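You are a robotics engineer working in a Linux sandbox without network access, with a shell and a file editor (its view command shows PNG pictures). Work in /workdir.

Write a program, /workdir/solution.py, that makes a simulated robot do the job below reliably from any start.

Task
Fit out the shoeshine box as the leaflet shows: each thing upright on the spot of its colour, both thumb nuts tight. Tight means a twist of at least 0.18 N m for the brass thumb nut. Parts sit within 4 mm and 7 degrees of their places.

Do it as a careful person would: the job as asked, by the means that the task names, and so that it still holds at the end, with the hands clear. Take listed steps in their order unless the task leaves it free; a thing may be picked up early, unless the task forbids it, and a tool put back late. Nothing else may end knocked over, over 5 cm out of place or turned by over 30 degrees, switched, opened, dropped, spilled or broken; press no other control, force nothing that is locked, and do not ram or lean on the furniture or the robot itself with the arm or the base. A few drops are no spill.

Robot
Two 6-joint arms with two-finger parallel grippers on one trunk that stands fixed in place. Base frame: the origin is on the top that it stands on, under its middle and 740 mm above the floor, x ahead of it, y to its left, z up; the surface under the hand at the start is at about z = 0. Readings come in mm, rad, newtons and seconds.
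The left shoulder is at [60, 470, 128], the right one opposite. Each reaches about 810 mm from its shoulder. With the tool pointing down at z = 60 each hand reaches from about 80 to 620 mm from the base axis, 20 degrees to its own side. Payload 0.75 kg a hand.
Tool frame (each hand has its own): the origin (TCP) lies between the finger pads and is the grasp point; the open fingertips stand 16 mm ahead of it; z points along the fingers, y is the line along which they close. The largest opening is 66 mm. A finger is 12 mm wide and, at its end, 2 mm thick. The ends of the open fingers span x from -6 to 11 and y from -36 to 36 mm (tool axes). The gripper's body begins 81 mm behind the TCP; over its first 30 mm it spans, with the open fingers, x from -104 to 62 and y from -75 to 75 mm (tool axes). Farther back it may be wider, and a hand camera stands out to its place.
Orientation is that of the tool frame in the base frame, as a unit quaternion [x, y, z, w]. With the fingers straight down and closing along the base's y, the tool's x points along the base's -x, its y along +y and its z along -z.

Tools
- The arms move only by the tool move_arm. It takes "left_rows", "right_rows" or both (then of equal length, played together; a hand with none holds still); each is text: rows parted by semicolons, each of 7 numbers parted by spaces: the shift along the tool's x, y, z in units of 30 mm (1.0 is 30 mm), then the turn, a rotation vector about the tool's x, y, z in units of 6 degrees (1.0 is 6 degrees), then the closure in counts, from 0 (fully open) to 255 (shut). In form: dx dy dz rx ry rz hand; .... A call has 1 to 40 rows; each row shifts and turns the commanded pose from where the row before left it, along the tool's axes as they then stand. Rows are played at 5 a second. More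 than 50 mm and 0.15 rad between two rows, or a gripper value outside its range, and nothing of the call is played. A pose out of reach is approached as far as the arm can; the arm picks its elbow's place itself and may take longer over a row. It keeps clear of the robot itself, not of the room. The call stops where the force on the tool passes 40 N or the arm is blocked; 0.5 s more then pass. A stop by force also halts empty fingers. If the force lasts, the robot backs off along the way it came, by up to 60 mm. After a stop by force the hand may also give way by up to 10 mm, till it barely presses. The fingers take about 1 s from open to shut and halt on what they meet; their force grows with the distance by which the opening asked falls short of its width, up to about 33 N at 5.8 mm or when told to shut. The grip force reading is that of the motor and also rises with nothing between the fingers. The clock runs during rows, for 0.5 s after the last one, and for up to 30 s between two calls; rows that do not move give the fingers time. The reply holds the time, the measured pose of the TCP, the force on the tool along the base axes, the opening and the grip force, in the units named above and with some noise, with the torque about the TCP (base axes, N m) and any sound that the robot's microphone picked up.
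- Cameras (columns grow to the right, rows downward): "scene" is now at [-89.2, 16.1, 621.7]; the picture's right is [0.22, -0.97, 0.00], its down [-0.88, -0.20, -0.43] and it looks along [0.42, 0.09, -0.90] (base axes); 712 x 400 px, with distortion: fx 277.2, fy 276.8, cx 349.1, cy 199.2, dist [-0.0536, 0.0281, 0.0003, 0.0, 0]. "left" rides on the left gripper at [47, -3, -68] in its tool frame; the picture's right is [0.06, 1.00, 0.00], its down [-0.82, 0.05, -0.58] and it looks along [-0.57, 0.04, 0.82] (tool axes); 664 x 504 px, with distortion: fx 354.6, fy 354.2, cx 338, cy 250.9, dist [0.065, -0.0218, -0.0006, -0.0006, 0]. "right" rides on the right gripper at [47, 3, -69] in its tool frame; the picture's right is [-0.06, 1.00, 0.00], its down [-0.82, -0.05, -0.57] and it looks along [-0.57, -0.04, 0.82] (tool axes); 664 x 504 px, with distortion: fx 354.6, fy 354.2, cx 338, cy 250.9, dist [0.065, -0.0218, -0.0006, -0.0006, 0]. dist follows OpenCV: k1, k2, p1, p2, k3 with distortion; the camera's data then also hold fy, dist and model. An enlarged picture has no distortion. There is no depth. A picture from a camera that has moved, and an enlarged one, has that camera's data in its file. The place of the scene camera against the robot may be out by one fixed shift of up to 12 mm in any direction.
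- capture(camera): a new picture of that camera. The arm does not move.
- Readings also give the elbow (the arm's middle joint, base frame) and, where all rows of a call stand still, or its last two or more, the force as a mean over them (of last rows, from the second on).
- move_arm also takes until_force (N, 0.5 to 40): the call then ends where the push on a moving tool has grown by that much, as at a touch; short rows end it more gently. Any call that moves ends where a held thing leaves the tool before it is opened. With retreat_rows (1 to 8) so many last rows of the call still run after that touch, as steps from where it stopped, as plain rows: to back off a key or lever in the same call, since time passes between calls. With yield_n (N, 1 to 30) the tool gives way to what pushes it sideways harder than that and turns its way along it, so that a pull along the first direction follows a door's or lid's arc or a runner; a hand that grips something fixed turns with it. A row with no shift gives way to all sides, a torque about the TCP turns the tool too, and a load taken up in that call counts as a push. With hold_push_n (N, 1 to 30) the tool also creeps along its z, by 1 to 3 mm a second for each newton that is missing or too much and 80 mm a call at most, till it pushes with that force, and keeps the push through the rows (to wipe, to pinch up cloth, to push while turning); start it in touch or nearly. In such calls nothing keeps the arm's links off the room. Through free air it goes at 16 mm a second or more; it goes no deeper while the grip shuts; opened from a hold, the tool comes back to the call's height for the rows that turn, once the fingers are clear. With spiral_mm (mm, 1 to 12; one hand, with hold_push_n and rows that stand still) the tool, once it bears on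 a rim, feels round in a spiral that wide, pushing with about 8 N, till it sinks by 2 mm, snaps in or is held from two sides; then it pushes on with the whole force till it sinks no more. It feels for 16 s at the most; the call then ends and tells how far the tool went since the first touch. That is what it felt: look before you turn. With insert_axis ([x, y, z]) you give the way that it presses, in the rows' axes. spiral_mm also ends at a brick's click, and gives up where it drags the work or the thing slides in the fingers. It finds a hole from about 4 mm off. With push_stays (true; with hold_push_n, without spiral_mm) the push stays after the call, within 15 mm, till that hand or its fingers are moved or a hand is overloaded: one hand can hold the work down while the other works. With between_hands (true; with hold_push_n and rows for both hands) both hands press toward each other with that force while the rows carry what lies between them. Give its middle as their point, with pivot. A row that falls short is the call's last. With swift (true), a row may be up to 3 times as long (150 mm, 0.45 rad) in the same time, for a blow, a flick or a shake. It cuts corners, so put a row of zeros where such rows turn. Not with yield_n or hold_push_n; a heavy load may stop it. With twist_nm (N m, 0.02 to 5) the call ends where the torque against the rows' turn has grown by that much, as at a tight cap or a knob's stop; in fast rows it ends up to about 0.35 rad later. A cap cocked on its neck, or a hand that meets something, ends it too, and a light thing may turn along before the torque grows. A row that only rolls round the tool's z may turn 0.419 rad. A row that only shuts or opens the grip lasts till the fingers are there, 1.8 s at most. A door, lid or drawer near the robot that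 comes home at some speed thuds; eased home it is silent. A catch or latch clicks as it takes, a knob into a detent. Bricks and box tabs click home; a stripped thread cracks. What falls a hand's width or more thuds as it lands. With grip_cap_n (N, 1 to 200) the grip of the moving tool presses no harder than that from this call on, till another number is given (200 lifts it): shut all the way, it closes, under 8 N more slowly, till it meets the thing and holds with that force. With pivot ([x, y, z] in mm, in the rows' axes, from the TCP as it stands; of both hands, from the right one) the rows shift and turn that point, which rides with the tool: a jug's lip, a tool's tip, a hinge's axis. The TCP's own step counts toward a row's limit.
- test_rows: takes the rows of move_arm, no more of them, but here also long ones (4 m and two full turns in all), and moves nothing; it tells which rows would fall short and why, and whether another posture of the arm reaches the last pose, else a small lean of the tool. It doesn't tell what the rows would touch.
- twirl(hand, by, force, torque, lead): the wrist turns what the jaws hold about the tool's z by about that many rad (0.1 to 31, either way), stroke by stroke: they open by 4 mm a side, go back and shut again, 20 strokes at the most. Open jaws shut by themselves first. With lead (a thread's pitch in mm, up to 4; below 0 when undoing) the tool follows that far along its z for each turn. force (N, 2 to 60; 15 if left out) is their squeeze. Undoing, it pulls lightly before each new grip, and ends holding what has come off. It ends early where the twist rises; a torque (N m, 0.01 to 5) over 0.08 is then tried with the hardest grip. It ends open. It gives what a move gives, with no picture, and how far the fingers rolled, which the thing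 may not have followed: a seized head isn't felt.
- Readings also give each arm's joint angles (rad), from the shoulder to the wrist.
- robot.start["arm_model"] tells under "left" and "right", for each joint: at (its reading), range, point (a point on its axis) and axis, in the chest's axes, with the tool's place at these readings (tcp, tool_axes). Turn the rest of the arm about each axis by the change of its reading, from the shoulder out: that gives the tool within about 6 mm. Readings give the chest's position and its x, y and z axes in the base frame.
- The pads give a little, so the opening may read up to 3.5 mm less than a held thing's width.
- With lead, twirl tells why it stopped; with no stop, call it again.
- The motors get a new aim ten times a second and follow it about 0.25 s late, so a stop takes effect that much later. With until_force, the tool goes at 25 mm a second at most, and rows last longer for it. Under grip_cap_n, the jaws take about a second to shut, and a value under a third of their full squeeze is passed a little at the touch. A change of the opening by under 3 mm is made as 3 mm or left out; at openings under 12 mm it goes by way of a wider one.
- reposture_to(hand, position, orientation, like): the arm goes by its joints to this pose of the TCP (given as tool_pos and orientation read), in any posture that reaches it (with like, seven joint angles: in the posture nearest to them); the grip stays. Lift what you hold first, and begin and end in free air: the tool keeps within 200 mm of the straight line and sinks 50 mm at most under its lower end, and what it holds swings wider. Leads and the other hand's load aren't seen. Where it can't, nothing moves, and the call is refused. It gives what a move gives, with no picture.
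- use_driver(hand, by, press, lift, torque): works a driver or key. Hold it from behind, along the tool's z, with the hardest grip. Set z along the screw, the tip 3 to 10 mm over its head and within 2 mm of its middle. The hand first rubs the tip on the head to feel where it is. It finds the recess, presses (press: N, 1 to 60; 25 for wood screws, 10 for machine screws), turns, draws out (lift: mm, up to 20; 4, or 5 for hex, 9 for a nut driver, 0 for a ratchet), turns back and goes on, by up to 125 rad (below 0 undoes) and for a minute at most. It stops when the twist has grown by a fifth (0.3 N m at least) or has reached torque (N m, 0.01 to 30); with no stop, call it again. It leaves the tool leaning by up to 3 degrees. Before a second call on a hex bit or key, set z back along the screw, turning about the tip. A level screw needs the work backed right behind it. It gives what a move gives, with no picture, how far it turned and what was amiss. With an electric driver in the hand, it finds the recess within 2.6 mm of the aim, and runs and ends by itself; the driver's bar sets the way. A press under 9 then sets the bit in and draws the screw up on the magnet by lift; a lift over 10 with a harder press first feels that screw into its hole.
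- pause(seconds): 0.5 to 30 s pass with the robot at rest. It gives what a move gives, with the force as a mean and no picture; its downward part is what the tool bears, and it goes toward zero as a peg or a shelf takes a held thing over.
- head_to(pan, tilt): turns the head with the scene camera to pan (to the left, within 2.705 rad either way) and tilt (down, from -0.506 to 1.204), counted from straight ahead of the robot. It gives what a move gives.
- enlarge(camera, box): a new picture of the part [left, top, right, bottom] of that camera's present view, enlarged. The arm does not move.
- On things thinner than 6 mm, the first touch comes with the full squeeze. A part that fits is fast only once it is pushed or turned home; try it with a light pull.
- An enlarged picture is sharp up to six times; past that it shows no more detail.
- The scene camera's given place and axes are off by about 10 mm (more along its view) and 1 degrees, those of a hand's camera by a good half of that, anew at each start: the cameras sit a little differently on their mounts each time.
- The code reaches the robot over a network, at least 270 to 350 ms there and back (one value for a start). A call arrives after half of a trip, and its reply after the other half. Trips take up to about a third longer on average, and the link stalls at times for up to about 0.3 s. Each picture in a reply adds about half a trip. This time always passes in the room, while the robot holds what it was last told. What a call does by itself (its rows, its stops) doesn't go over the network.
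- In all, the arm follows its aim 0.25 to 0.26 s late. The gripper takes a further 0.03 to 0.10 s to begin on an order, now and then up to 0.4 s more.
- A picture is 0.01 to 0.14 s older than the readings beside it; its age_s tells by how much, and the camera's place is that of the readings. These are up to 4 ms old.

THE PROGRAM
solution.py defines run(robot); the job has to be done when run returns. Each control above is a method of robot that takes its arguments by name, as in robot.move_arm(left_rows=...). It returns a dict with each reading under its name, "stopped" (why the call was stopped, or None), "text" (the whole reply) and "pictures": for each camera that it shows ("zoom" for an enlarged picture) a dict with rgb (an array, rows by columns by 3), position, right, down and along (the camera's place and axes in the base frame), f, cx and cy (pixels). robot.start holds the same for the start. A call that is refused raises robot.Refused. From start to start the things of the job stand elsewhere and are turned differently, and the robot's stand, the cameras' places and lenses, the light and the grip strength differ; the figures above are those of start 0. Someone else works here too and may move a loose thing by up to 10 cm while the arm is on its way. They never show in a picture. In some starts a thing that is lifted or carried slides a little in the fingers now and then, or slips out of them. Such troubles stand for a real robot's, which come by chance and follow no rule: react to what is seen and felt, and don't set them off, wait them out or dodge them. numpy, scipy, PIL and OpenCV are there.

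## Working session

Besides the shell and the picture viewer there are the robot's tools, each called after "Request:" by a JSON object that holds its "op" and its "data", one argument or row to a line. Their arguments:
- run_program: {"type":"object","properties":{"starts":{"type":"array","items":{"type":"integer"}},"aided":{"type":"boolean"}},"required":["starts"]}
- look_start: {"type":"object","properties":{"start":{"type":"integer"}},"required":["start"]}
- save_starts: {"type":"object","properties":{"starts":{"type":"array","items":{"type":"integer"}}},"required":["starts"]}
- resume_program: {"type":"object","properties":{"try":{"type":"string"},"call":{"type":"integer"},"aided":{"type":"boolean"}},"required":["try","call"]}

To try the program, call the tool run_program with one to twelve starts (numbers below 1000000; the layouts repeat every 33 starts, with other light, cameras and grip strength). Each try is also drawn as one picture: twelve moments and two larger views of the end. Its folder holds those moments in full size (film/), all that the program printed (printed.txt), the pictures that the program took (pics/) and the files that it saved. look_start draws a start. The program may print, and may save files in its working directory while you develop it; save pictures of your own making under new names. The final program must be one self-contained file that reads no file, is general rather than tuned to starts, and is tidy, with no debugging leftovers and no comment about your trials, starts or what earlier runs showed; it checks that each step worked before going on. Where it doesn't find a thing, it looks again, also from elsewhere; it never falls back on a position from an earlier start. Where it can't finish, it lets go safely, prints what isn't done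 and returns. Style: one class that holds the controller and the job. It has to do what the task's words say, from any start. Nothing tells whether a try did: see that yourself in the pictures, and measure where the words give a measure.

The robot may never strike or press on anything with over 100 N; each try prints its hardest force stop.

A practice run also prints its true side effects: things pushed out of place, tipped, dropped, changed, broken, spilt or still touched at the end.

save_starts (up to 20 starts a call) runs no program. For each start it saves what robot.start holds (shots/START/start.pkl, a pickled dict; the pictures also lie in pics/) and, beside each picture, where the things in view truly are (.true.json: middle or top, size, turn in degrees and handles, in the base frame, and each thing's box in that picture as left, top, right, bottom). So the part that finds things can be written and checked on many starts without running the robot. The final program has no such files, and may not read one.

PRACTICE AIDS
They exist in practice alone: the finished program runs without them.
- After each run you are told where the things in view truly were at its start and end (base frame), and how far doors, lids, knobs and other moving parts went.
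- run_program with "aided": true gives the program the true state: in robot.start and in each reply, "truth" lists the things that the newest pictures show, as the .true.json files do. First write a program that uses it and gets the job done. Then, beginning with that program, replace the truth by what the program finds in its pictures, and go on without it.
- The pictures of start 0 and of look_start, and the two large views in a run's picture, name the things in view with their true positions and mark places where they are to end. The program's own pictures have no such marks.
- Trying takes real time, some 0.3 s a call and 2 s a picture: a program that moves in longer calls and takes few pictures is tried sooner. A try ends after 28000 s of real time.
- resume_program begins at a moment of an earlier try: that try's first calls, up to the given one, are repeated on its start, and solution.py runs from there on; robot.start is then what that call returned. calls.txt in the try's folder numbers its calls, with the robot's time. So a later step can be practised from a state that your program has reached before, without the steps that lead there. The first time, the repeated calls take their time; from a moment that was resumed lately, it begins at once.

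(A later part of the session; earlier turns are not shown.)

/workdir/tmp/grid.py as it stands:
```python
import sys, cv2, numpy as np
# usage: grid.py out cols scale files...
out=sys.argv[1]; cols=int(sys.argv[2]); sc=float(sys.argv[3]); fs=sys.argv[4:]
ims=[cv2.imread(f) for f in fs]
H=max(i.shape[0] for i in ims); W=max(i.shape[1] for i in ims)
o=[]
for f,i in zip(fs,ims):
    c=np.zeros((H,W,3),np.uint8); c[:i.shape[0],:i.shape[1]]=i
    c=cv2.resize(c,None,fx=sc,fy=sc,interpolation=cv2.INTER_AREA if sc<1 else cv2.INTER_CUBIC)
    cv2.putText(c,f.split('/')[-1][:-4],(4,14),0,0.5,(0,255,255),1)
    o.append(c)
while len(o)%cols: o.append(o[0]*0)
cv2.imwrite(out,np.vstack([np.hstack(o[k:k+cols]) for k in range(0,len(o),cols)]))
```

Request:
{"op": "run_program", "data": {
  "starts": [0]
}}

```text
start 0: the program ran to its end; ended at 38 s after 31 calls; force stops 0; side effects: none; picture: runs/005_start0/film.png
truly, at the start (base frame, mm): shoeshine box middle [297.0, 81.0, 74.0], turned -83.0 degrees; long divider middle [266.0, 369.0, 34.0], turned -100.0 degrees; short divider middle [197.0, 380.0, 34.0], turned -100.0 degrees; short divider middle [231.0, 374.0, 34.0], turned -100.0 degrees; blue cleaner bottle middle [386.0, -298.0, 48.0], turned 89.0 degrees; white whitener bottle middle [352.0, -358.0, 48.0], turned -14.0 degrees; yellow dauber brush middle [231.0, -120.0, 39.0], turned 125.0 degrees; black cream jar middle [139.0, -281.0, 28.0], turned -74.0 degrees; red cream jar middle [179.0, -206.0, 28.0], turned 151.0 degrees; green cream jar middle [271.0, -255.0, 28.0], turned 126.0 degrees; bridge bar middle [144.0, 42.0, 12.0], turned -90.0 degrees; green footrest middle [433.0, 331.0, 11.0], turned 42.0 degrees; brass thumb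 nut middle [255.0, -382.0, 8.0], turned -102.0 degrees; brass thumb nut middle [495.0, -344.0, 8.0], turned 14.0 degrees; leaflet middle [573.0, -40.0, 133.0], turned -91.0 degrees; wooden divider holder middle [231.0, 374.0, 13.0], turned -100.0 degrees
truly, at the end (base frame, mm): shoeshine box middle [297.0, 81.0, 74.0], turned -83.0 degrees; long divider middle [266.0, 369.0, 34.0], turned -100.0 degrees; short divider middle [197.0, 380.0, 34.0], turned -100.0 degrees; short divider middle [231.0, 374.0, 34.0], turned -100.0 degrees; blue cleaner bottle middle [386.0, -298.0, 48.0], turned 89.0 degrees; white whitener bottle middle [352.0, -358.0, 48.0], turned -14.0 degrees; yellow dauber brush middle [231.0, -120.0, 39.0], turned 125.0 degrees; black cream jar middle [139.0, -281.0, 28.0], turned -74.0 degrees; red cream jar middle [179.0, -206.0, 28.0], turned 151.0 degrees; green cream jar middle [271.0, -255.0, 28.0], turned 126.0 degrees; bridge bar middle [144.0, 42.0, 12.0], turned -90.0 degrees; green footrest middle [433.0, 331.0, 11.0], turned 42.0 degrees; brass thumb nut middle [255.0, -382.0, 8.0], turned -102.0 degrees; brass thumb nut middle [495.0, -344.0, 8.0], turned 14.0 degrees; leaflet middle [573.0, -40.0, 133.0], turned -91.0 degrees; wooden divider holder middle [231.0, 374.0, 13.0], turned -100.0 degrees
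3.4] None []
1.0s 33.8 [332.1, 110.5, 234.6] [0.003, 1.0, 0.005, -0.003] [0.923, 0.342, 0.0, 1.084, 0.0, 1.73, 0.916] [-4.5, 6.6, -3.7] None []
2.0124642848968506 taken dict_keys(['stopped', 'text', 'taken', 'pictures'])
1.0955257415771484 time: 35.7
left_tool_pos: [332.3, 110.4, 234.7]
left_orientation: [0.003, 1.0, 0.005, -0.003]
left_contact_force: [-4.8, 5.2, -3.1]
left_mean force: [-4.34, 5.42, -3.27]
left_moment: [-0.1, -0.04, 0.0]
left_opening: 66.0
left_grip_force: 0.1
left_joint angles: [0.922, 0.342, 0.0, 1.084, 0.0, 1.73, 0.916]
left_elbow: [154.9, 344.9, 391.0]
right_tool_pos: [316.1, -157.5, 259.4]
right_orientation: [-0.003, 1.0, -0.006, -0.003]
right_contact_force: [-0.5, -0.5, 0.3]
right_mean force: [0.18, -0.3, -0.15]
right_moment: [0.01, -0.01, 0.01]
right_opening: 66.0
right_grip_force: 0.1
right_joint angles: [0.887, 0.171, 0.0, 1.246, -0.003, 1.737, 0.88]
right_elbow: [129.1, -385.0, 413.0]
chest position: [0.1, -0.1, 128.0]
chest axes: [[1.0, 0.0, 0.0], [0.0, 1.0, 0.0], [0.0, 0.0, 1.0]]
head pan, tilt: [0.223, 1.129] dict_keys(['stopped', 'text', 'time', 'left_tool_pos', 'left_orientation', 'left_contact_force', 'left_mean force', 'left_moment', 'left_opening', 'left_grip_force', 'left_joint angles', 'left_elbow', 'right_tool_pos', 'right_orientation', 'right_contact_force', 'right_mean force', 'right_moment', 'right_opening', 'right_grip_force', 'right_joint angles', 'right_elbow', 'chest position', 'chest axes', 'head pan, tilt', 'pictures'])
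1.104503870010376 time: 37.3
left_tool_pos: [332.5, 110.3, 234.8]
left_orientation: [0.003, 1.0, 0.005, -0.003]
left_contact_force: [-3.5, 5.0, -3.1]
left_moment: [-0.07, -0.04, 0.02]
left_opening: 66.0
left_grip_force: 0.1
left_joint angles: [0.922, 0.342, 0.0, 1.082, 0.0, 1.73, 0.916]
left_elbow: [154.9, 344.9, 391.0]
right_tool_pos: [316.1, -157.5, 259.4]
right_orientation: [-0.003, 1.0, -0.006, -0.003]
right_contact_force: [0.6, -0.4, 0.0]
right_moment: [0.01, 0.01, 0.02]
right_opening: 66.0
right_grip_force: 0.1
right_joint angles: [0.887, 0.171, 0.0, 1.246, -0.003, 1.737, 0.88]
right_elbow: [129.1, -385.0, 413.0]
chest position: [0.1, -0.1, 128.0]
chest axes: [[1.0, 0.0, 0.0], [0.0, 1.0, 0.0], [0.0, 0.0, 1.0]]
head pan, tilt: [0.099, 0.998] dict_keys([])
0.47484779357910156 left hand would fall short: row 1 (row 1: the arm is stretched; short by 517.0 mm and 0.0 rad; no clear posture reaches the last pose from here) dict_keys(['stopped', 'text', 'left hand would fall short', 'pictures'])
```

```bash
cd /workdir; grep -v "^left_\|^right_\|^chest" runs/005_start0/printed.txt | cut -c1-400; ls runs/005_start0 runs/005_start0/pics; hostname
```

```text
/workdir/runs/005_start0 2 vm 3.13.15 (main, Aug  5 2026, 12:25:43) [GCC 15.3.0]
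['Refused', '_answer', '_n', 'start']
cpu 0.146288841
[333.9, 110.8, 232.7]
1.0s 1.1 [334.0, 110.7, 232.7] [0.003, 1.0, 0.006, -0.005] [0.918, 0.349, 0.0, 1.08, 0.002, 1.73, 0.913] [-0.4, 1.2, -0.4] None []
time: 1.1
left joints allow a turn about the tool's z of: [3.84, -2.094]
head pan, tilt: [0.223, 1.129]
dict_keys(['stopped', 'text', 'time', 'left_tool_pos', 'left_orientation', 'left_contact_force', 'left_mean force', 'left_moment', 'left_opening', 'left_grip_force', 'left_joint angles', 'left_elbow', 'right_tool_pos', 'right_orientation', 'right_contact_force', 'right_mean force', 'right_moment', 'right_opening', 'right_grip_force', 'right_joint angles', 'right_elbow', "left joints allow a turn a
1.0s 2.2 [334.0, 110.7, 232.7] [0.003, 1.0, 0.006, -0.005] [0.918, 0.349, 0.0, 1.08, 0.002, 1.73, 0.913] [-0.5, 0.8, 0.2] None []
1.0s 3.7 [334.0, 110.7, 232.7] [0.003, 1.0, 0.006, -0.005] [0.918, 0.349, 0.0, 1.08, 0.002, 1.73, 0.913] [-1.0, 0.4, 0.0] None []
(1, 0, 0)
1.0s 4.8 [305.6, 109.0, 227.4] [0.004, 1.0, 0.012, -0.009] [0.972, 0.295, 0.0, 1.18, 0.002, 1.696, 0.965] [5.1, -6.6, 3.1] None []
1.1s 6.1 [305.6, 109.5, 226.6] [0.004, 1.0, 0.012, -0.009] [0.972, 0.291, 0.0, 1.185, 0.0, 1.695, 0.965] [5.5, -7.2, 2.1] None []
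(-1, 0, 0)
1.6s 7.2 [332.6, 113.0, 233.6] [0.001, 1.0, 0.005, -0.004] [0.918, 0.335, 0.0, 1.096, 0.0, 1.724, 0.916] [-4.2, 6.2, -2.9] None []
0.9s 8.5 [333.0, 112.5, 233.7] [0.001, 1.0, 0.005, -0.004] [0.918, 0.337, 0.0, 1.093, 0.0, 1.726, 0.916] [-4.2, 5.5, -3.8] None []
(0, 1, 0)
0.9s 9.6 [335.6, 138.6, 227.8] [0.001, 1.0, 0.011, -0.009] [0.876, 0.272, 0.0, 1.211, 0.0, 1.688, 0.874] [5.1, -5.9, 2.3] None []
1.1s 11.0 [335.1, 139.4, 227.2] [0.002, 1.0, 0.011, -0.009] [0.876, 0.269, 0.0, 1.216, 0.0, 1.686, 0.873] [5.5, -6.4, 1.8] None []
(0, -1, 0)
1.0s 12.0 [332.5, 113.2, 234.6] [0.003, 1.0, 0.005, -0.004] [0.918, 0.335, 0.0, 1.094, 0.0, 1.728, 0.911] [-4.3, 5.7, -3.0] None []
1.5s 13.3 [332.8, 112.8, 235.0] [0.003, 1.0, 0.005, -0.003] [0.918, 0.337, 0.0, 1.089, 0.0, 1.73, 0.911] [-5.2, 6.2, -3.9] None []
(0, 0, 1)
0.8s 14.4 [334.2, 111.2, 204.2] [0.004, 1.0, 0.007, -0.005] [0.918, 0.337, 0.0, 1.192, 0.0, 1.63, 0.911] [1.9, -3.1, 1.4] None []
0.9s 15.7 [333.9, 111.3, 203.4] [0.004, 1.0, 0.007, -0.005] [0.918, 0.337, 0.0, 1.196, 0.0, 1.628, 0.911] [3.6, -3.5, 2.1] None []
(0, 0, -1)
0.9s 16.8 [332.8, 113.1, 232.7] [0.004, 1.0, 0.006, -0.004] [0.918, 0.337, 0.0, 1.098, 0.0, 1.723, 0.911] [-4.1, 4.7, -3.4] None []
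0.9s 18.1 [332.7, 112.5, 234.4] [0.004, 1.0, 0.005, -0.003] [0.918, 0.337, 0.0, 1.091, 0.0, 1.728, 0.911] [-4.5, 5.6, -3.8] None []
1.5s 19.4 [332.8, 112.4, 234.5] [0.004, 1.0, 0.005, -0.003] [0.918, 0.337, 0.0, 1.089, 0.0, 1.728, 0.911] [-1.7, 2.9, -1.7] None []
1.0s 20.7 [332.8, 112.4, 234.5] [0.002, 1.0, 0.005, -0.003] [0.918, 0.339, 0.0, 1.089, 0.0, 1.728, 0.913] [-2.4, 3.2, -2.2] None []
1.0s 21.9 [332.5, 111.7, 234.6] [0.002, 1.0, 0.005, -0.003] [0.92, 0.339, 0.0, 1.089, 0.0, 1.728, 0.916] [-1.4, 2.3, -1.3] None []
1.0s 23.2 [332.3, 111.5, 234.6] [0.002, 1.0, 0.005, -0.003] [0.922, 0.339, 0.0, 1.089, 0.0, 1.728, 0.916] [1.1, -1.2, 2.0] None []
1.7s 24.5 [331.2, 111.1, 234.4] [0.002, 1.0, 0.005, -0.004] [0.923, 0.339, 0.0, 1.089, 0.0, 1.728, 0.92] [3.3, -2.5, 2.4] None []
1.0s 25.8 [329.8, 111.2, 231.9] [0.002, 1.0, 0.008, -0.006] [0.925, 0.339, 0.0, 1.096, 0.0, 1.726, 0.922] [2.4, -2.2, 1.6] None []
1.0s 27.1 [329.7, 111.2, 231.9] [0.002, 1.0, 0.008, -0.006] [0.925, 0.339, 0.0, 1.098, 0.0, 1.726, 0.922] [1.0, -1.2, 1.1] None []
1.0s 28.4 [329.7, 111.2, 231.9] [0.002, 1.0, 0.008, -0.006] [0.925, 0.339, 0.0, 1.098, 0.0, 1.726, 0.922] [-0.1, 1.1, -1.2] None []
2.1s 29.8 [329.8, 111.2, 232.1] [0.002, 1.0, 0.008, -0.005] [0.925, 0.339, 0.0, 1.096, 0.0, 1.726, 0.922] [-3.8, 5.2, -2.7] None []
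1.1s 31.1 [329.9, 111.1, 232.3] [0.003, 1.0, 0.007, -0.005] [0.925, 0.339, 0.0, 1.096, 0.0, 1.726, 0.92] [-4.4, 4.6, -3.1] None []
1.0s 32.5 [331.1, 110.8, 233.8] [0.003, 1.0, 0.005, -0.004] [0.923, 0.339, 0.0, 1.091, 0.0, 1.726, 0.918] [-4.9, 5.8, -3.4] None []
1.0s 33.8 [332.1, 110.5, 234.6] [0.003, 1.0, 0.005, -0.003] [0.923, 0.342, 0.0, 1.084, 0.0, 1.73, 0.916] [-4.5, 6.6, -3.7] None []
2.0124642848968506 taken dict_keys(['stopped', 'text', 'taken', 'pictures'])
1.0955257415771484 time: 35.7
head pan, tilt: [0.223, 1.129] dict_keys(['stopped', 'text', 'time', 'left_tool_pos', 'left_orientation', 'left_contact_force', 'left_mean force', 'left_moment', 'left_opening', 'left_grip_force', 'left_joint angles', 'left_elbow', 'right_tool_pos', 'right_orientation', 'right_contact_force', 'right_mean force', 'right_moment', 'right_opening', 'right_grip_force', 'right_joint angles', 'right_elbo
1.104503870010376 time: 37.3
head pan, tilt: [0.099, 0.998] dict_keys([])
0.47484779357910156 left hand would fall short: row 1 (row 1: the arm is stretched; short by 517.0 mm and 0.0 rad; no clear posture reaches the last pose from here) dict_keys(['stopped', 'text', 'left hand would fall short', 'pictures'])
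runs/005_start0:
calls.txt
film
film.png
pics
printed.txt
solution.py

runs/005_start0/pics:
000_left.json
000_left.png
000_right.json
000_right.png
000_scene.json
000_scene.png
034_left.json
034_left.png
bash: hostname: command not found
```

```bash
mkdir -p /workdir/dev; cd /workdir/dev; cat > explib.py <<'E'
import numpy as np, pickle, time, cv2
from scipy.spatial.transform import Rotation as Rot
np.set_printoptions(precision=2,suppress=True,linewidth=200)
def T(R=np.eye(3),p=(0,0,0)):
    M=np.eye(4); M[:3,:3]=R; M[:3,3]=p; return M
def rv(v): return cv2.Rodrigues(np.asarray(v,float).reshape(3,1))[0]
def logR(R): return Rot.from_matrix(R).as_rotvec()
def inv(M): return T(M[:3,:3].T,-M[:3,:3].T@M[:3,3])
def Rz(a): return rv([0,0,a])
def Ry(a): return rv([0,a,0])
def Rx(a): return rv([a,0,0])
DOWN=np.diag([-1.,1,-1])
def orient(yaw,tilt=0,tdir=None):
    """yaw: heading of tool -x; tilt: fingers lean toward tdir"""
    if tdir is None: tdir=yaw
    return Rz(tdir)@Ry(-tilt)@Rz(yaw-tdir)@DOWN
SH={'left':np.array([60,470,128.]),'right':np.array([60,-470,128.])}
def heading(h,p): return np.arctan2(p[1]-SH[h][1],p[0]-SH[h][0])
def reach(h,M): return np.linalg.norm(M[:3,3]-199.7*M[:3,2]-SH[h])
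def read(r,h): return T(Rot.from_quat(r[h+'_orientation']).as_matrix(),r[h+'_tool_pos'])
class Exp:
    def __init__(s,robot):
        s.r=robot; s.last=robot.start; s.cmd={h:read(robot.start,h) for h in SH}; s.grip={h:0 for h in SH}; s.log=[]; s.model=robot.start.get('arm_model')
    def rows(s,h,poses,grips=None):
        out=[]; c=s.cmd[h]
        for i,P in enumerate(poses):
            D=inv(c)@P
            row=np.round(np.r_[D[:3,3]/30,np.degrees(logR(D[:3,:3]))/6],4)
            out.append(' '.join('%.4f'%x for x in row)+' %d'%(s.grip[h] if grips is None else grips[i]))
            c=c@T(rv(np.radians(row[3:]*6)),row[:3]*30)
        return ';'.join(out),c
    def path(s,A,B,step=30,turn=0.13):
        w=logR(A[:3,:3].T@B[:3,:3]); d=B[:3,3]-A[:3,3]
        n=int(max(1,np.ceil(np.linalg.norm(d)/step),np.ceil(np.linalg.norm(w)/turn)))
        return [T(A[:3,:3]@rv(w*k/n),A[:3,3]+d*k/n) for k in range(1,n+1)]
    def play(s,h,poses,grips=None,**k):
        for i in range(0,len(poses),40):
            txt,c=s.rows(h,poses[i:i+40],None if grips is None else grips[i:i+40])
            r=s.r.move_arm(**{h+'_rows':txt},**k); s.cmd[h]=c; s.last=r
            if r['stopped']: print('STOP',r['stopped'],r['text'][:300])
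        return r
    def go(s,h,P,still=2,**k):
        return s.play(h,s.path(s.cmd[h],P)+[P]*still,**k)
    def shot(s,cam,box=None,tag=None):
        r=s.r.capture(camera=cam) if box is None else s.r.enlarge(camera=cam,box=[int(b) for b in box])
        p=list(r['pictures'].values())[0]
        s.log.append(dict(cam=cam,box=box,tag=tag,pic=p,state={k:v for k,v in s.last.items() if k not in('pictures','text','arm_model')},cmd={h:c.copy() for h,c in s.cmd.items()},truth=r.get('truth')))
        return p
    def save(s,name='log.pkl'): pickle.dump(dict(log=s.log,start=s.r.start),open(name,'wb'))
    def zoom_at(s,scene,p,half):
        d=np.array(p)-scene['position']; z=d@scene['along']
        u=scene['cx']+scene['f']*(d@scene['right'])/z; v=scene['cy']+scene['f']*(d@scene['down'])/z
        w=half*scene['f']/z
        return s.shot('scene',[max(0,u-w),max(0,v-w*0.56),min(711,u+w),min(399,v+w*0.56)])
E
cat > e1.py <<'E'
def run(robot):
    e=Exp(robot); tr={t['name']:t for t in robot.start['truth']}
    b=np.array(tr['shoeshine box']['centre'],float); b[2]=20
    rng=np.random.default_rng(1)
    park={'left':T(orient(-0.3),[300,420,260]),'right':T(orient(0.3),[300,-420,260])}
    for h in SH: e.go(h,park[h])
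    robot.head_to(pan=0,tilt=1.0)
    sc=e.shot('scene',tag='full')
    by=np.radians(tr['shoeshine box']['yaw']); ax=np.array([np.cos(by),np.sin(by),0])
    e.zoom_at(sc,b+[0,0,30],200)
    for k in (-1,1):
        e.zoom_at(sc,b+k*ax*90,100); e.zoom_at(sc,b+k*ax*110+[0,0,80],100)
    for n in tr:
        if n!='leaflet' and n!='shoeshine box': e.zoom_at(sc,tr[n]['centre'],max(100,tr[n]['size'][0]*0.65))
    for h in ('left','right'):
        n=0
        while n<36:
            p=np.array([rng.uniform(130,470),rng.uniform(-100,330)*(1 if h=='left' else -1),rng.uniform(185,300)])
            hd=heading(h,p); yaw=np.arctan2(b[1]-p[1],b[0]-p[0])+rng.uniform(-.4,.4)
            if n%3==0: yaw=hd+rng.uniform(-1.7,1.7)
            if abs((yaw-hd+np.pi)%(2*np.pi)-np.pi)>1.7: continue
            P=T(orient(yaw,rng.uniform(-0.1,0.55),hd+rng.uniform(-.5,.5)),p)
            if reach(h,P)>585: continue
            cam=P@np.array([47,0,-68,1.]); al=P[:3,:3]@np.array([-.57,0,.82]); dn=P[:3,:3]@np.array([-.82,0,-.57]); rt=P[:3,1]
            d=b-cam[:3]; u=(d@rt)/(d@al); v=(d@dn)/(d@al)
            if abs(u)>0.3 or v>-0.1 or v<-0.5: continue
            r=e.go(h,P,still=4); e.shot(h,tag='cal'); n+=1
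            print(h,p,(inv(P)@read(r,h))[:3,3],np.degrees(logR((inv(P)@read(r,h))[:3,:3])),r[h+'_joint angles'])
        e.go(h,park[h])
    e.save()
E
cat explib.py e1.py > ../solution.py
```

```text
(no output)
```

Request:
{"op": "run_program", "data": {
  "starts": [21],
  "aided": true
}}

```text
start 21: the program ran to its end; ended at 274 s after 167 calls; force stops 0; side effects: none; picture: runs/006_start21/film.png
truly, at the start (base frame, mm): shoeshine box middle [323.0, 42.0, 74.0], turned -90.0 degrees; long divider middle [252.0, 341.0, 34.0], turned -100.0 degrees; short divider middle [183.0, 352.0, 34.0], turned -100.0 degrees; short divider middle [217.0, 346.0, 34.0], turned -100.0 degrees; blue cleaner bottle middle [481.0, -284.0, 48.0], turned 153.0 degrees; white whitener bottle middle [364.0, -334.0, 48.0], turned 134.0 degrees; yellow dauber brush middle [398.0, -144.0, 39.0], turned -45.0 degrees; black cream jar middle [215.0, -356.0, 28.0], turned 101.0 degrees; red cream jar middle [114.0, -96.0, 28.0], turned -167.0 degrees; green cream jar middle [299.0, -171.0, 28.0], turned -65.0 degrees; bridge bar middle [197.0, -44.0, 12.0], turned -93.0 degrees; green footrest middle [408.0, 255.0, 11.0], turned 177.0 degrees; brass thumb nut middle [194.0, -294.0, 8.0], turned 5.0 degrees; brass thumb nut middle [487.0, -350.0, 8.0], turned 132.0 degrees; leaflet middle [626.0, 36.0, 133.0], turned -88.0 degrees; wooden divider holder middle [217.0, 346.0, 13.0], turned -100.0 degrees
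truly, at the end (base frame, mm): shoeshine box middle [323.0, 42.0, 74.0], turned -90.0 degrees; long divider middle [252.0, 341.0, 34.0], turned -100.0 degrees; short divider middle [183.0, 352.0, 34.0], turned -100.0 degrees; short divider middle [217.0, 346.0, 34.0], turned -100.0 degrees; blue cleaner bottle middle [481.0, -284.0, 48.0], turned 153.0 degrees; white whitener bottle middle [364.0, -334.0, 48.0], turned 134.0 degrees; yellow dauber brush middle [398.0, -144.0, 39.0], turned -45.0 degrees; black cream jar middle [215.0, -356.0, 28.0], turned 101.0 degrees; red cream jar middle [114.0, -96.0, 28.0], turned -167.0 degrees; green cream jar middle [299.0, -171.0, 28.0], turned -65.0 degrees; bridge bar middle [197.0, -44.0, 12.0], turned -93.0 degrees; green footrest middle [408.0, 255.0, 11.0], turned 177.0 degrees; brass thumb nut middle [194.0, -294.0, 8.0], turned 5.0 degrees; brass thumb nut middle [487.0, -350.0, 8.0], turned 132.0 degrees; wooden divider holder middle [217.0, 346.0, 13.0], turned -100.0 degrees
] [1.18, 0.099, 0.0, 1.382, -0.031, 1.36, 0.229]
right [258.47 -18.66 212.38] [ 1.41  1.41 -0.31] [0.18 0.45 0.07] [1.155, 0.325, 0.0, 1.196, 0.007, 1.422, -0.574]
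right [195.52 -83.32 230.49] [-0.66  1.29  4.59] [ 0.78  0.59 -0.14] [1.314, 0.005, 0.0, 1.6, -0.175, 1.285, 0.508]
right [ 407.04 -126.36  290.63] [ 2.44  2.44 -0.71] [-0.07 -0.    0.19] [0.742, 0.398, 0.0, 0.815, 0.091, 1.763, -0.998]
right [ 302.95 -218.2   252.57] [ 0.92 -0.41  1.7 ] [-0.04  0.6  -0.28] [0.639, -0.298, 0.0, 1.89, 0.318, 1.157, -0.14]
right [174.94 -31.18 231.89] [ 3.5   0.23 -1.37] [ 0.47 -0.27 -0.19] [1.318, 0.079, 0.0, 1.499, 0.003, 1.218, 0.637]
right [258.13 -23.37 251.98] [ 0.67  2.25 -2.05] [0.04 0.22 0.05] [1.169, 0.403, 0.0, 0.927, -0.03, 1.691, 0.133]
right [ 187.09 -309.74  256.32] [-1.4  -2.52 -2.48] [ 0.64 -0.29  0.1 ] [0.86, -0.857, 0.0, 2.217, 0.045, 1.257, -1.211]
right [284.03 -66.22 228.14] [ 1.06  0.84 -1.23] [ 0.21  0.21 -0.1 ] [0.995, 0.124, 0.0, 1.456, 0.169, 1.243, -0.552]
right [215.14 -35.62 245.58] [ 1.95 -0.75 -0.72] [ 0.32 -0.11 -0.01] [1.283, 0.103, 0.0, 1.431, -0.129, 1.258, 0.878]
right [211.   -81.07 283.69] [1.   0.18 9.25] [ 1.43 -0.61 -0.29] [1.189, 0.101, 0.0, 1.297, 0.03, 1.571, 1.616]
right [236.83  19.52 210.36] [ 2.37  0.08 -0.23] [ 0.32 -0.11  0.25] [1.234, 0.602, 0.0, 0.738, -0.019, 1.763, 0.848]
right [222.09 -95.82 207.79] [0.6  0.6  3.54] [ 0.53  0.49 -0.07] [1.073, -0.115, 0.0, 1.862, 0.234, 0.946, 0.042]
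right [216.34 -48.35 216.3 ] [ 2.45 -0.7  -0.38] [ 0.29 -0.05  0.05] [1.203, 0.115, 0.0, 1.492, 0.031, 1.264, 0.412]
right [260.03 -97.3  218.24] [-1.95  1.88  6.39] [0.4  0.71 0.12] [1.082, 0.112, 0.0, 1.494, -0.002, 1.365, 0.33]
right [182.    23.22 298.44] [ 1.71 -1.75  1.2 ] [ 0.56 -0.03 -0.4 ] [1.353, 0.283, 0.0, 1.016, -0.058, 1.449, 1.145]
right [191.5  -44.34 265.02] [0.69 0.92 6.7 ] [ 0.73 -0.79 -0.6 ] [1.276, 0.143, 0.0, 1.307, -0.009, 1.445, 1.662]
right [240.72 -30.94 218.95] [ 2.49  1.68 -1.08] [0.4  0.22 0.1 ] [1.15, 0.258, 0.0, 1.272, 0.082, 1.419, 0.044]
right [249.48  24.21 192.77] [0.72 0.31 0.01] [ 0.4  -0.03 -0.19] [1.225, 0.552, 0.0, 0.888, -0.051, 1.583, 0.922]
right [267.04 -31.6  187.93] [-3.33  0.26  6.68] [-1.29  0.35 -0.26] [1.248, 0.192, 0.0, 1.555, -0.333, 1.028, -1.395]
right [ 267.76 -110.5   293.62] [1.01 0.24 7.4 ] [-0.57  1.25 -0.26] [1.007, 0.063, 0.0, 1.319, 0.086, 1.543, -0.438]
right [284.27  -8.76 208.82] [-0.32  0.04 -4.35] [ 0.12 -0.33 -0.47] [1.051, 0.264, 0.0, 1.332, 0.183, 1.162, 0.19]
```

```bash
cd /workdir; ls runs/006_start21/pics | tr '\n' ' '; cd runs/006_start21/pics; python3 ../../../tmp/grid.py ../../../tmp/a.png 3 1 $(ls *_left.png | sed -n 2,10p); python3 ../../../tmp/grid.py ../../../tmp/b.png 2 1.3 $(ls *_zoom.png | sed -n 1,5p) $(ls *_scene.png | tail -1)
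```

```text
000_left.json 000_left.png 000_right.json 000_right.png 000_scene.json 000_scene.png 005_scene.json 005_scene.png 006_zoom.json 006_zoom.png 007_zoom.json 007_zoom.png 008_zoom.json 008_zoom.png 009_zoom.json 009_zoom.png 010_zoom.json 010_zoom.png 011_zoom.json 011_zoom.png 012_zoom.json 012_zoom.png 013_zoom.json 013_zoom.png 014_zoom.json 014_zoom.png 015_zoom.json 015_zoom.png 016_zoom.json 016_zoom.png 017_zoom.json 017_zoom.png 019_zoom.json 019_zoom.png 020_zoom.json 020_zoom.png 021_zoom.json 021_zoom.png 022_zoom.json 022_zoom.png 023_zoom.json 023_zoom.png 026_left.json 026_left.png 028_left.json 028_left.png 031_left.json 031_left.png 033_left.json 033_left.png 036_left.json 036_left.png 038_left.json 038_left.png 041_left.json 041_left.png 043_left.json 043_left.png 046_left.json 046_left.png 048_left.json 048_left.png 051_left.json 051_left.png 053_left.json 053_left.png 056_left.json 056_left.png 058_left.json 058_left.png 061_left.json 061_left.png 063_left.json 063_left.png 066_left.json 066_left.png 068_left.json 068_left.png 071_left.json 071_left.png 073_left.json 073_left.png 076_left.json 076_left.png 078_left.json 078_left.png 081_left.json 081_left.png 083_left.json 083_left.png 086_left.json 086_left.png 088_left.json 088_left.png 091_left.json 091_left.png 093_left.json 093_left.png 096_left.json 096_left.png 098_left.json 098_left.png 101_left.json 101_left.png 103_left.json 103_left.png 106_left.json 106_left.png 108_left.json 108_left.png 110_left.json 110_left.png 113_left.json 113_left.png 117_right.json 117_right.png 120_right.json 120_right.png 122_right.json 122_right.png 124_right.json 124_right.png 127_right.json 127_right.png 129_right.json 129_right.png 131_right.json 131_right.png 134_right.json 134_right.png 136_right.json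 136_right.png 138_right.json 138_right.png 141_right.json 141_right.png 143_right.json 143_right.png 145_right.json 145_right.png 148_right.json 148_right.png 150_right.json 150_right.png 152_right.json 152_right.png 154_right.json 154_right.png 157_right.json 157_right.png 159_right.json 159_right.png 161_right.json 161_right.png 163_right.json 163_right.png 166_right.json 166_right.png 168_right.json 168_right.png 170_right.json 170_right.png 172_right.json 172_right.png 175_right.json 175_right.png 177_right.json 177_right.png 179_right.json 179_right.png 181_right.json 181_right.png 183_right.json 183_right.png 186_right.json 186_right.png 188_right.json 188_right.png 190_right.json 190_right.png 193_right.json 193_right.png 195_right.json 195_right.png 197_right.json 197_right.png 
```

View /workdir/tmp/a.png

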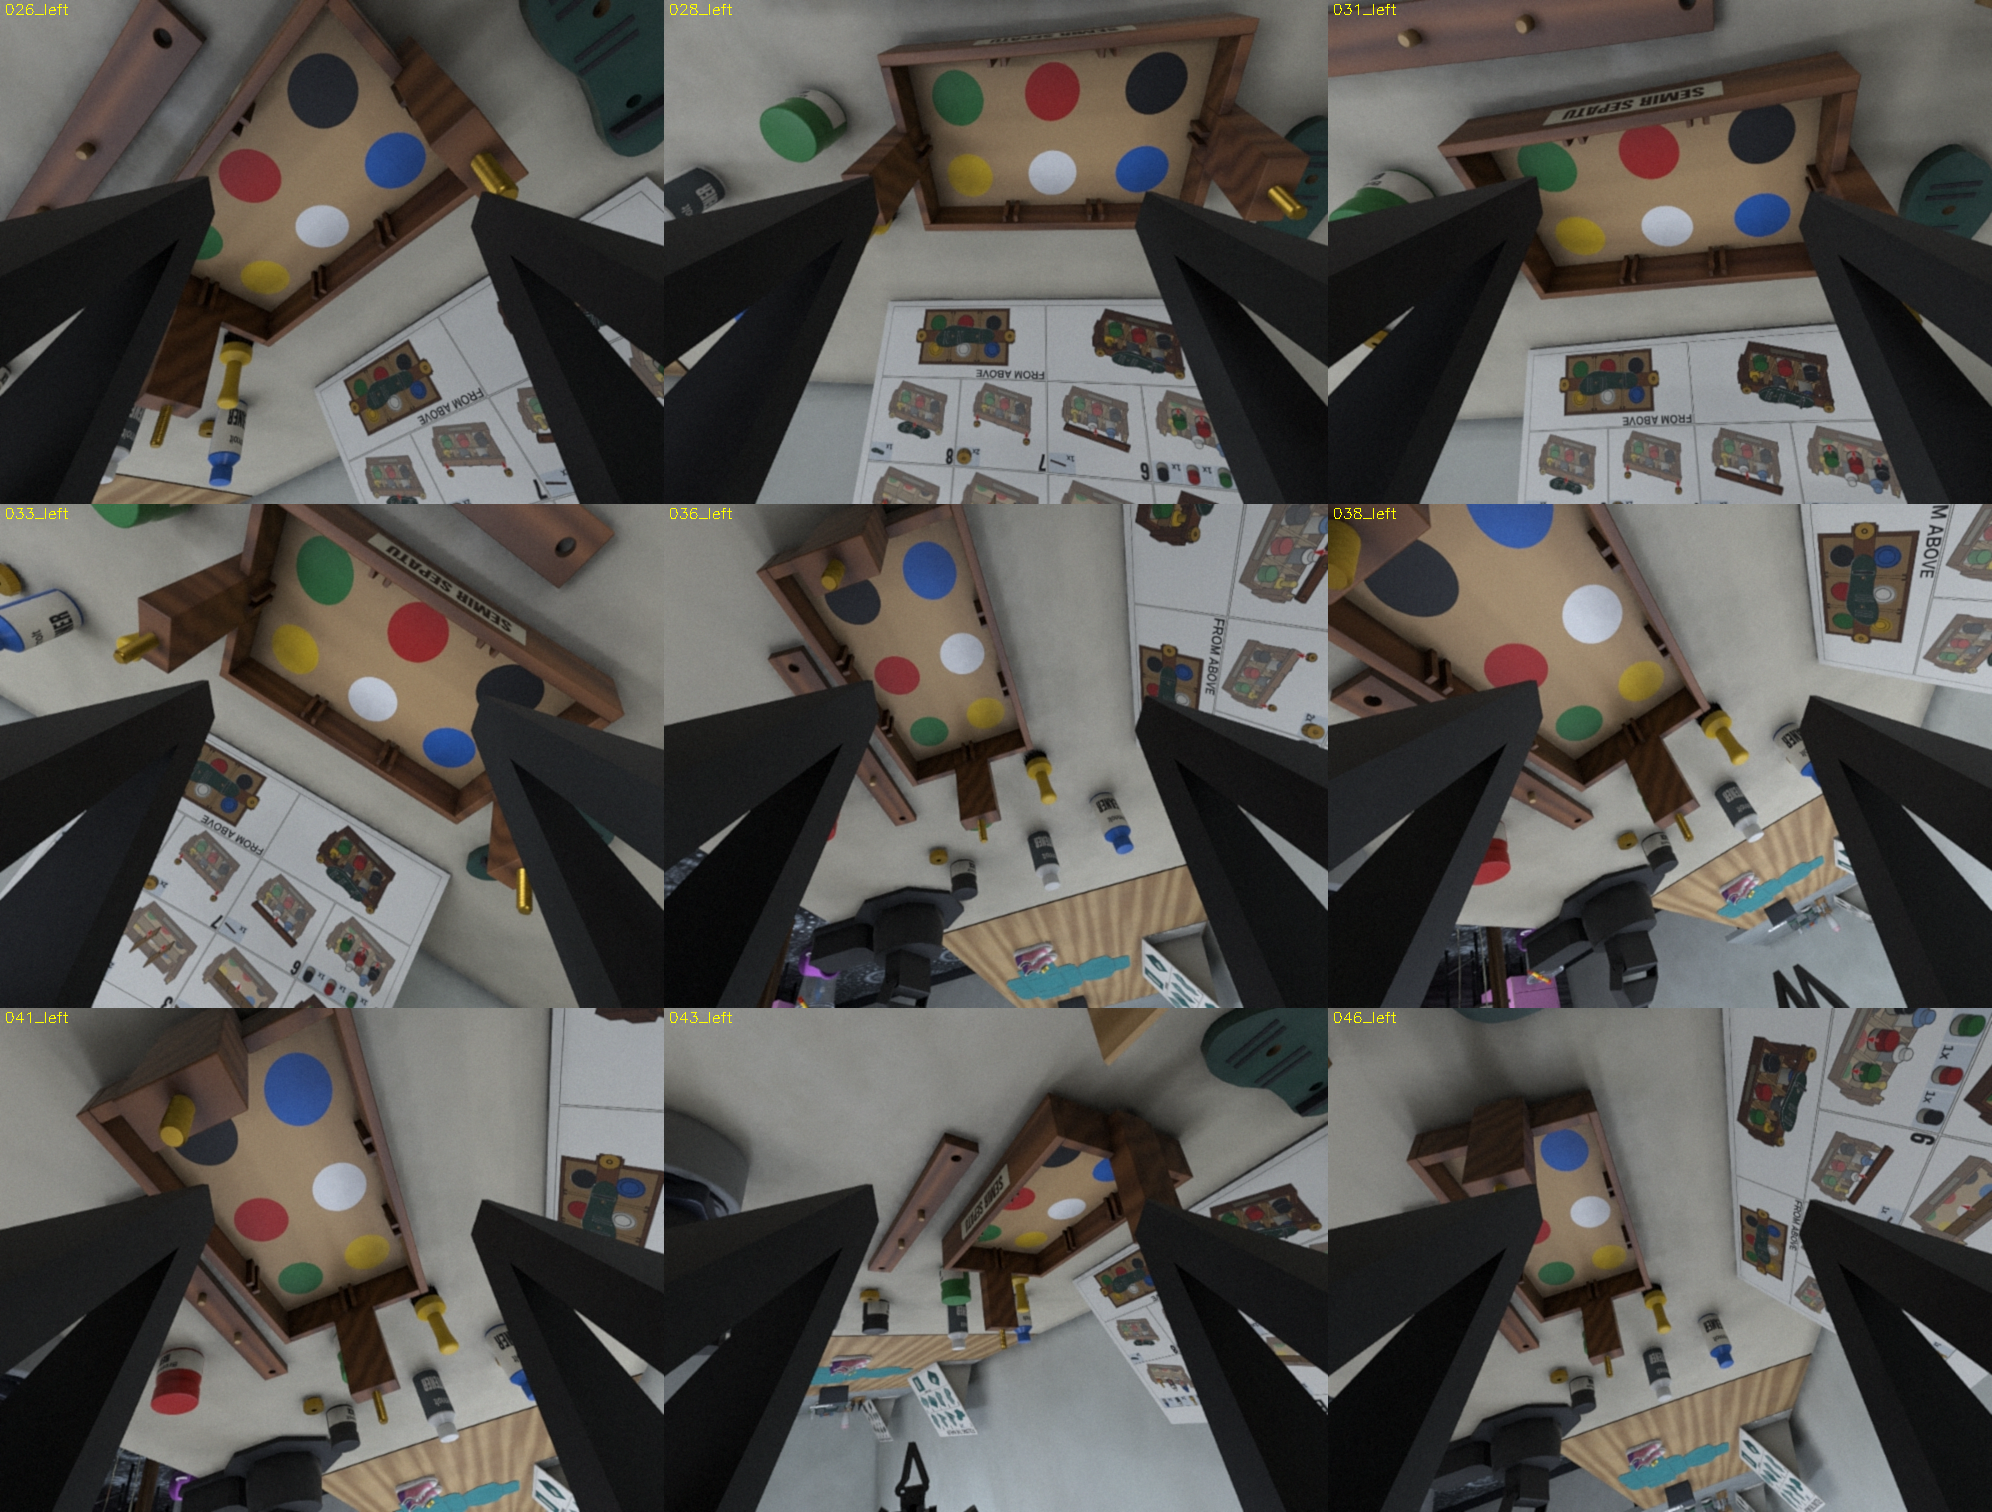

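View /workdir/tmp/b.png

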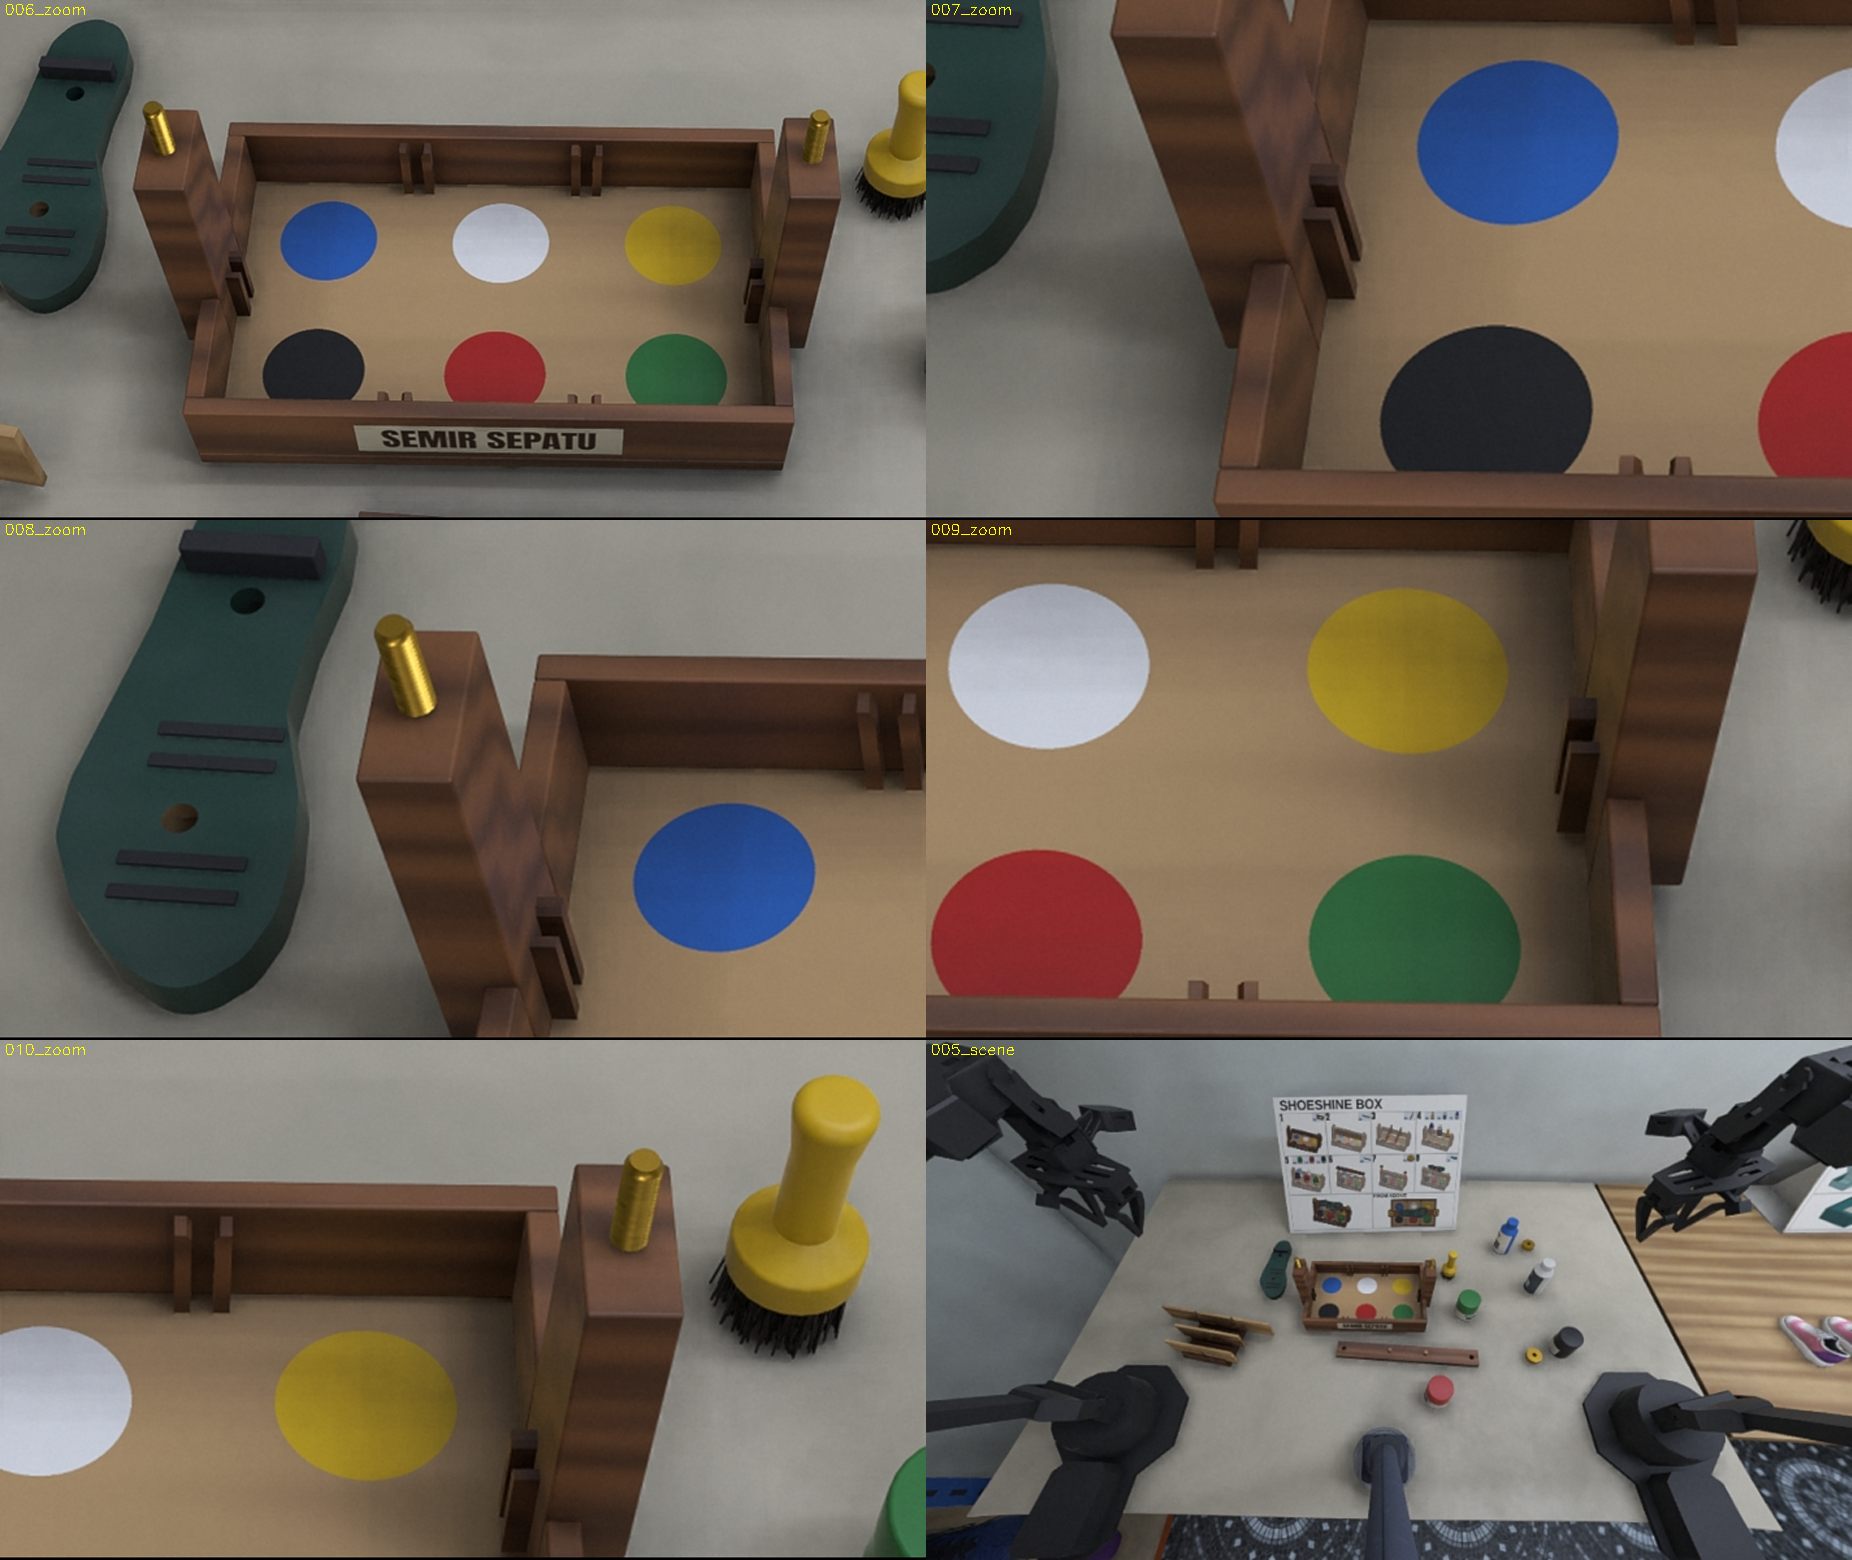

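```bash
cd /workdir; cd runs/006_start21/pics; python3 ../../../tmp/grid.py ../../../tmp/a.png 3 1 01[1-7]_zoom.png 019_zoom.png 02[0-3]_zoom.png; cd /workdir; cat > tmp/bp.py <<'E'
import json,sys,numpy as np
np.set_printoptions(precision=1,suppress=True)
def bp(f,u,v,z):
    c=json.load(open(f)); d=np.array(c['along'])+np.array(c['right'])*(u-c['cx'])/c['f']+np.array(c['down'])*(v-c['cy'])/c['f']
    p=np.array(c['position']); return p+d*(z-p[2])/d[2]
if __name__=='__main__':
    f='runs/006_start21/pics/006_zoom.json'
    for n,u,v,z in [('blue',329,240,8),('white',501,243,8),('yel',673,245,8),('black',313,372,8),('red',495,375,8),('green',676,377,8),('wl',453,243,8),('wr',549,243,8),
      ('fl0',203,460,0),('fr0',782,468,0),('fl',184,413,40),('fr',795,420,40),('bl',230,123,40),('br',774,129,40),('floorbl',257,183,8),('floorbr',752,187,8),
      ('studL',152,107,147),('studR',821,117,147),('pl',135,190,120),('pl2',187,190,120),('pl3',196,111,120),('pr',840,198,120),('pr2',787,198,120),('pr3',784,119,120),('pr0',805,347,0)]:
        p=bp(f,u/1.3,v/1.3,z); print(n,np.array([42-p[1],p[0]-323,z]))
E
python3 tmp/bp.py
```

```text
blue [-68.7  40.8   8. ]
white [12.8 39.1  8. ]
yel [94.1 37.9  8. ]
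black [-70.2 -31.6   8. ]
red [ 11.6 -33.2   8. ]
green [ 92.8 -34.3   8. ]
wl [-9.9 39.1  8. ]
wr [35.5 39.1  8. ]
fl0 [-116.3  -71.8    0. ]
fr0 [138.2 -75.8   0. ]
fl [-116.9  -70.4   40. ]
fr [139.2 -73.8  40. ]
bl [-115.    85.8   40. ]
br [141.5  82.1  40. ]
floorbl [-106.3   74.6    8. ]
floorbr [133.6  72.1   8. ]
studL [-117.9    6.2  147. ]
studR [142.1   1.2 147. ]
pl [-127.7  -13.8  120. ]
pl2 [-107.1  -13.8  120. ]
pl3 [-108.5   26.6  120. ]
pr [151.6 -17.8 120. ]
pr2 [130.7 -17.8 120. ]
pr3 [132.5  22.4 120. ]
pr0 [153.3 -13.7   0. ]
```

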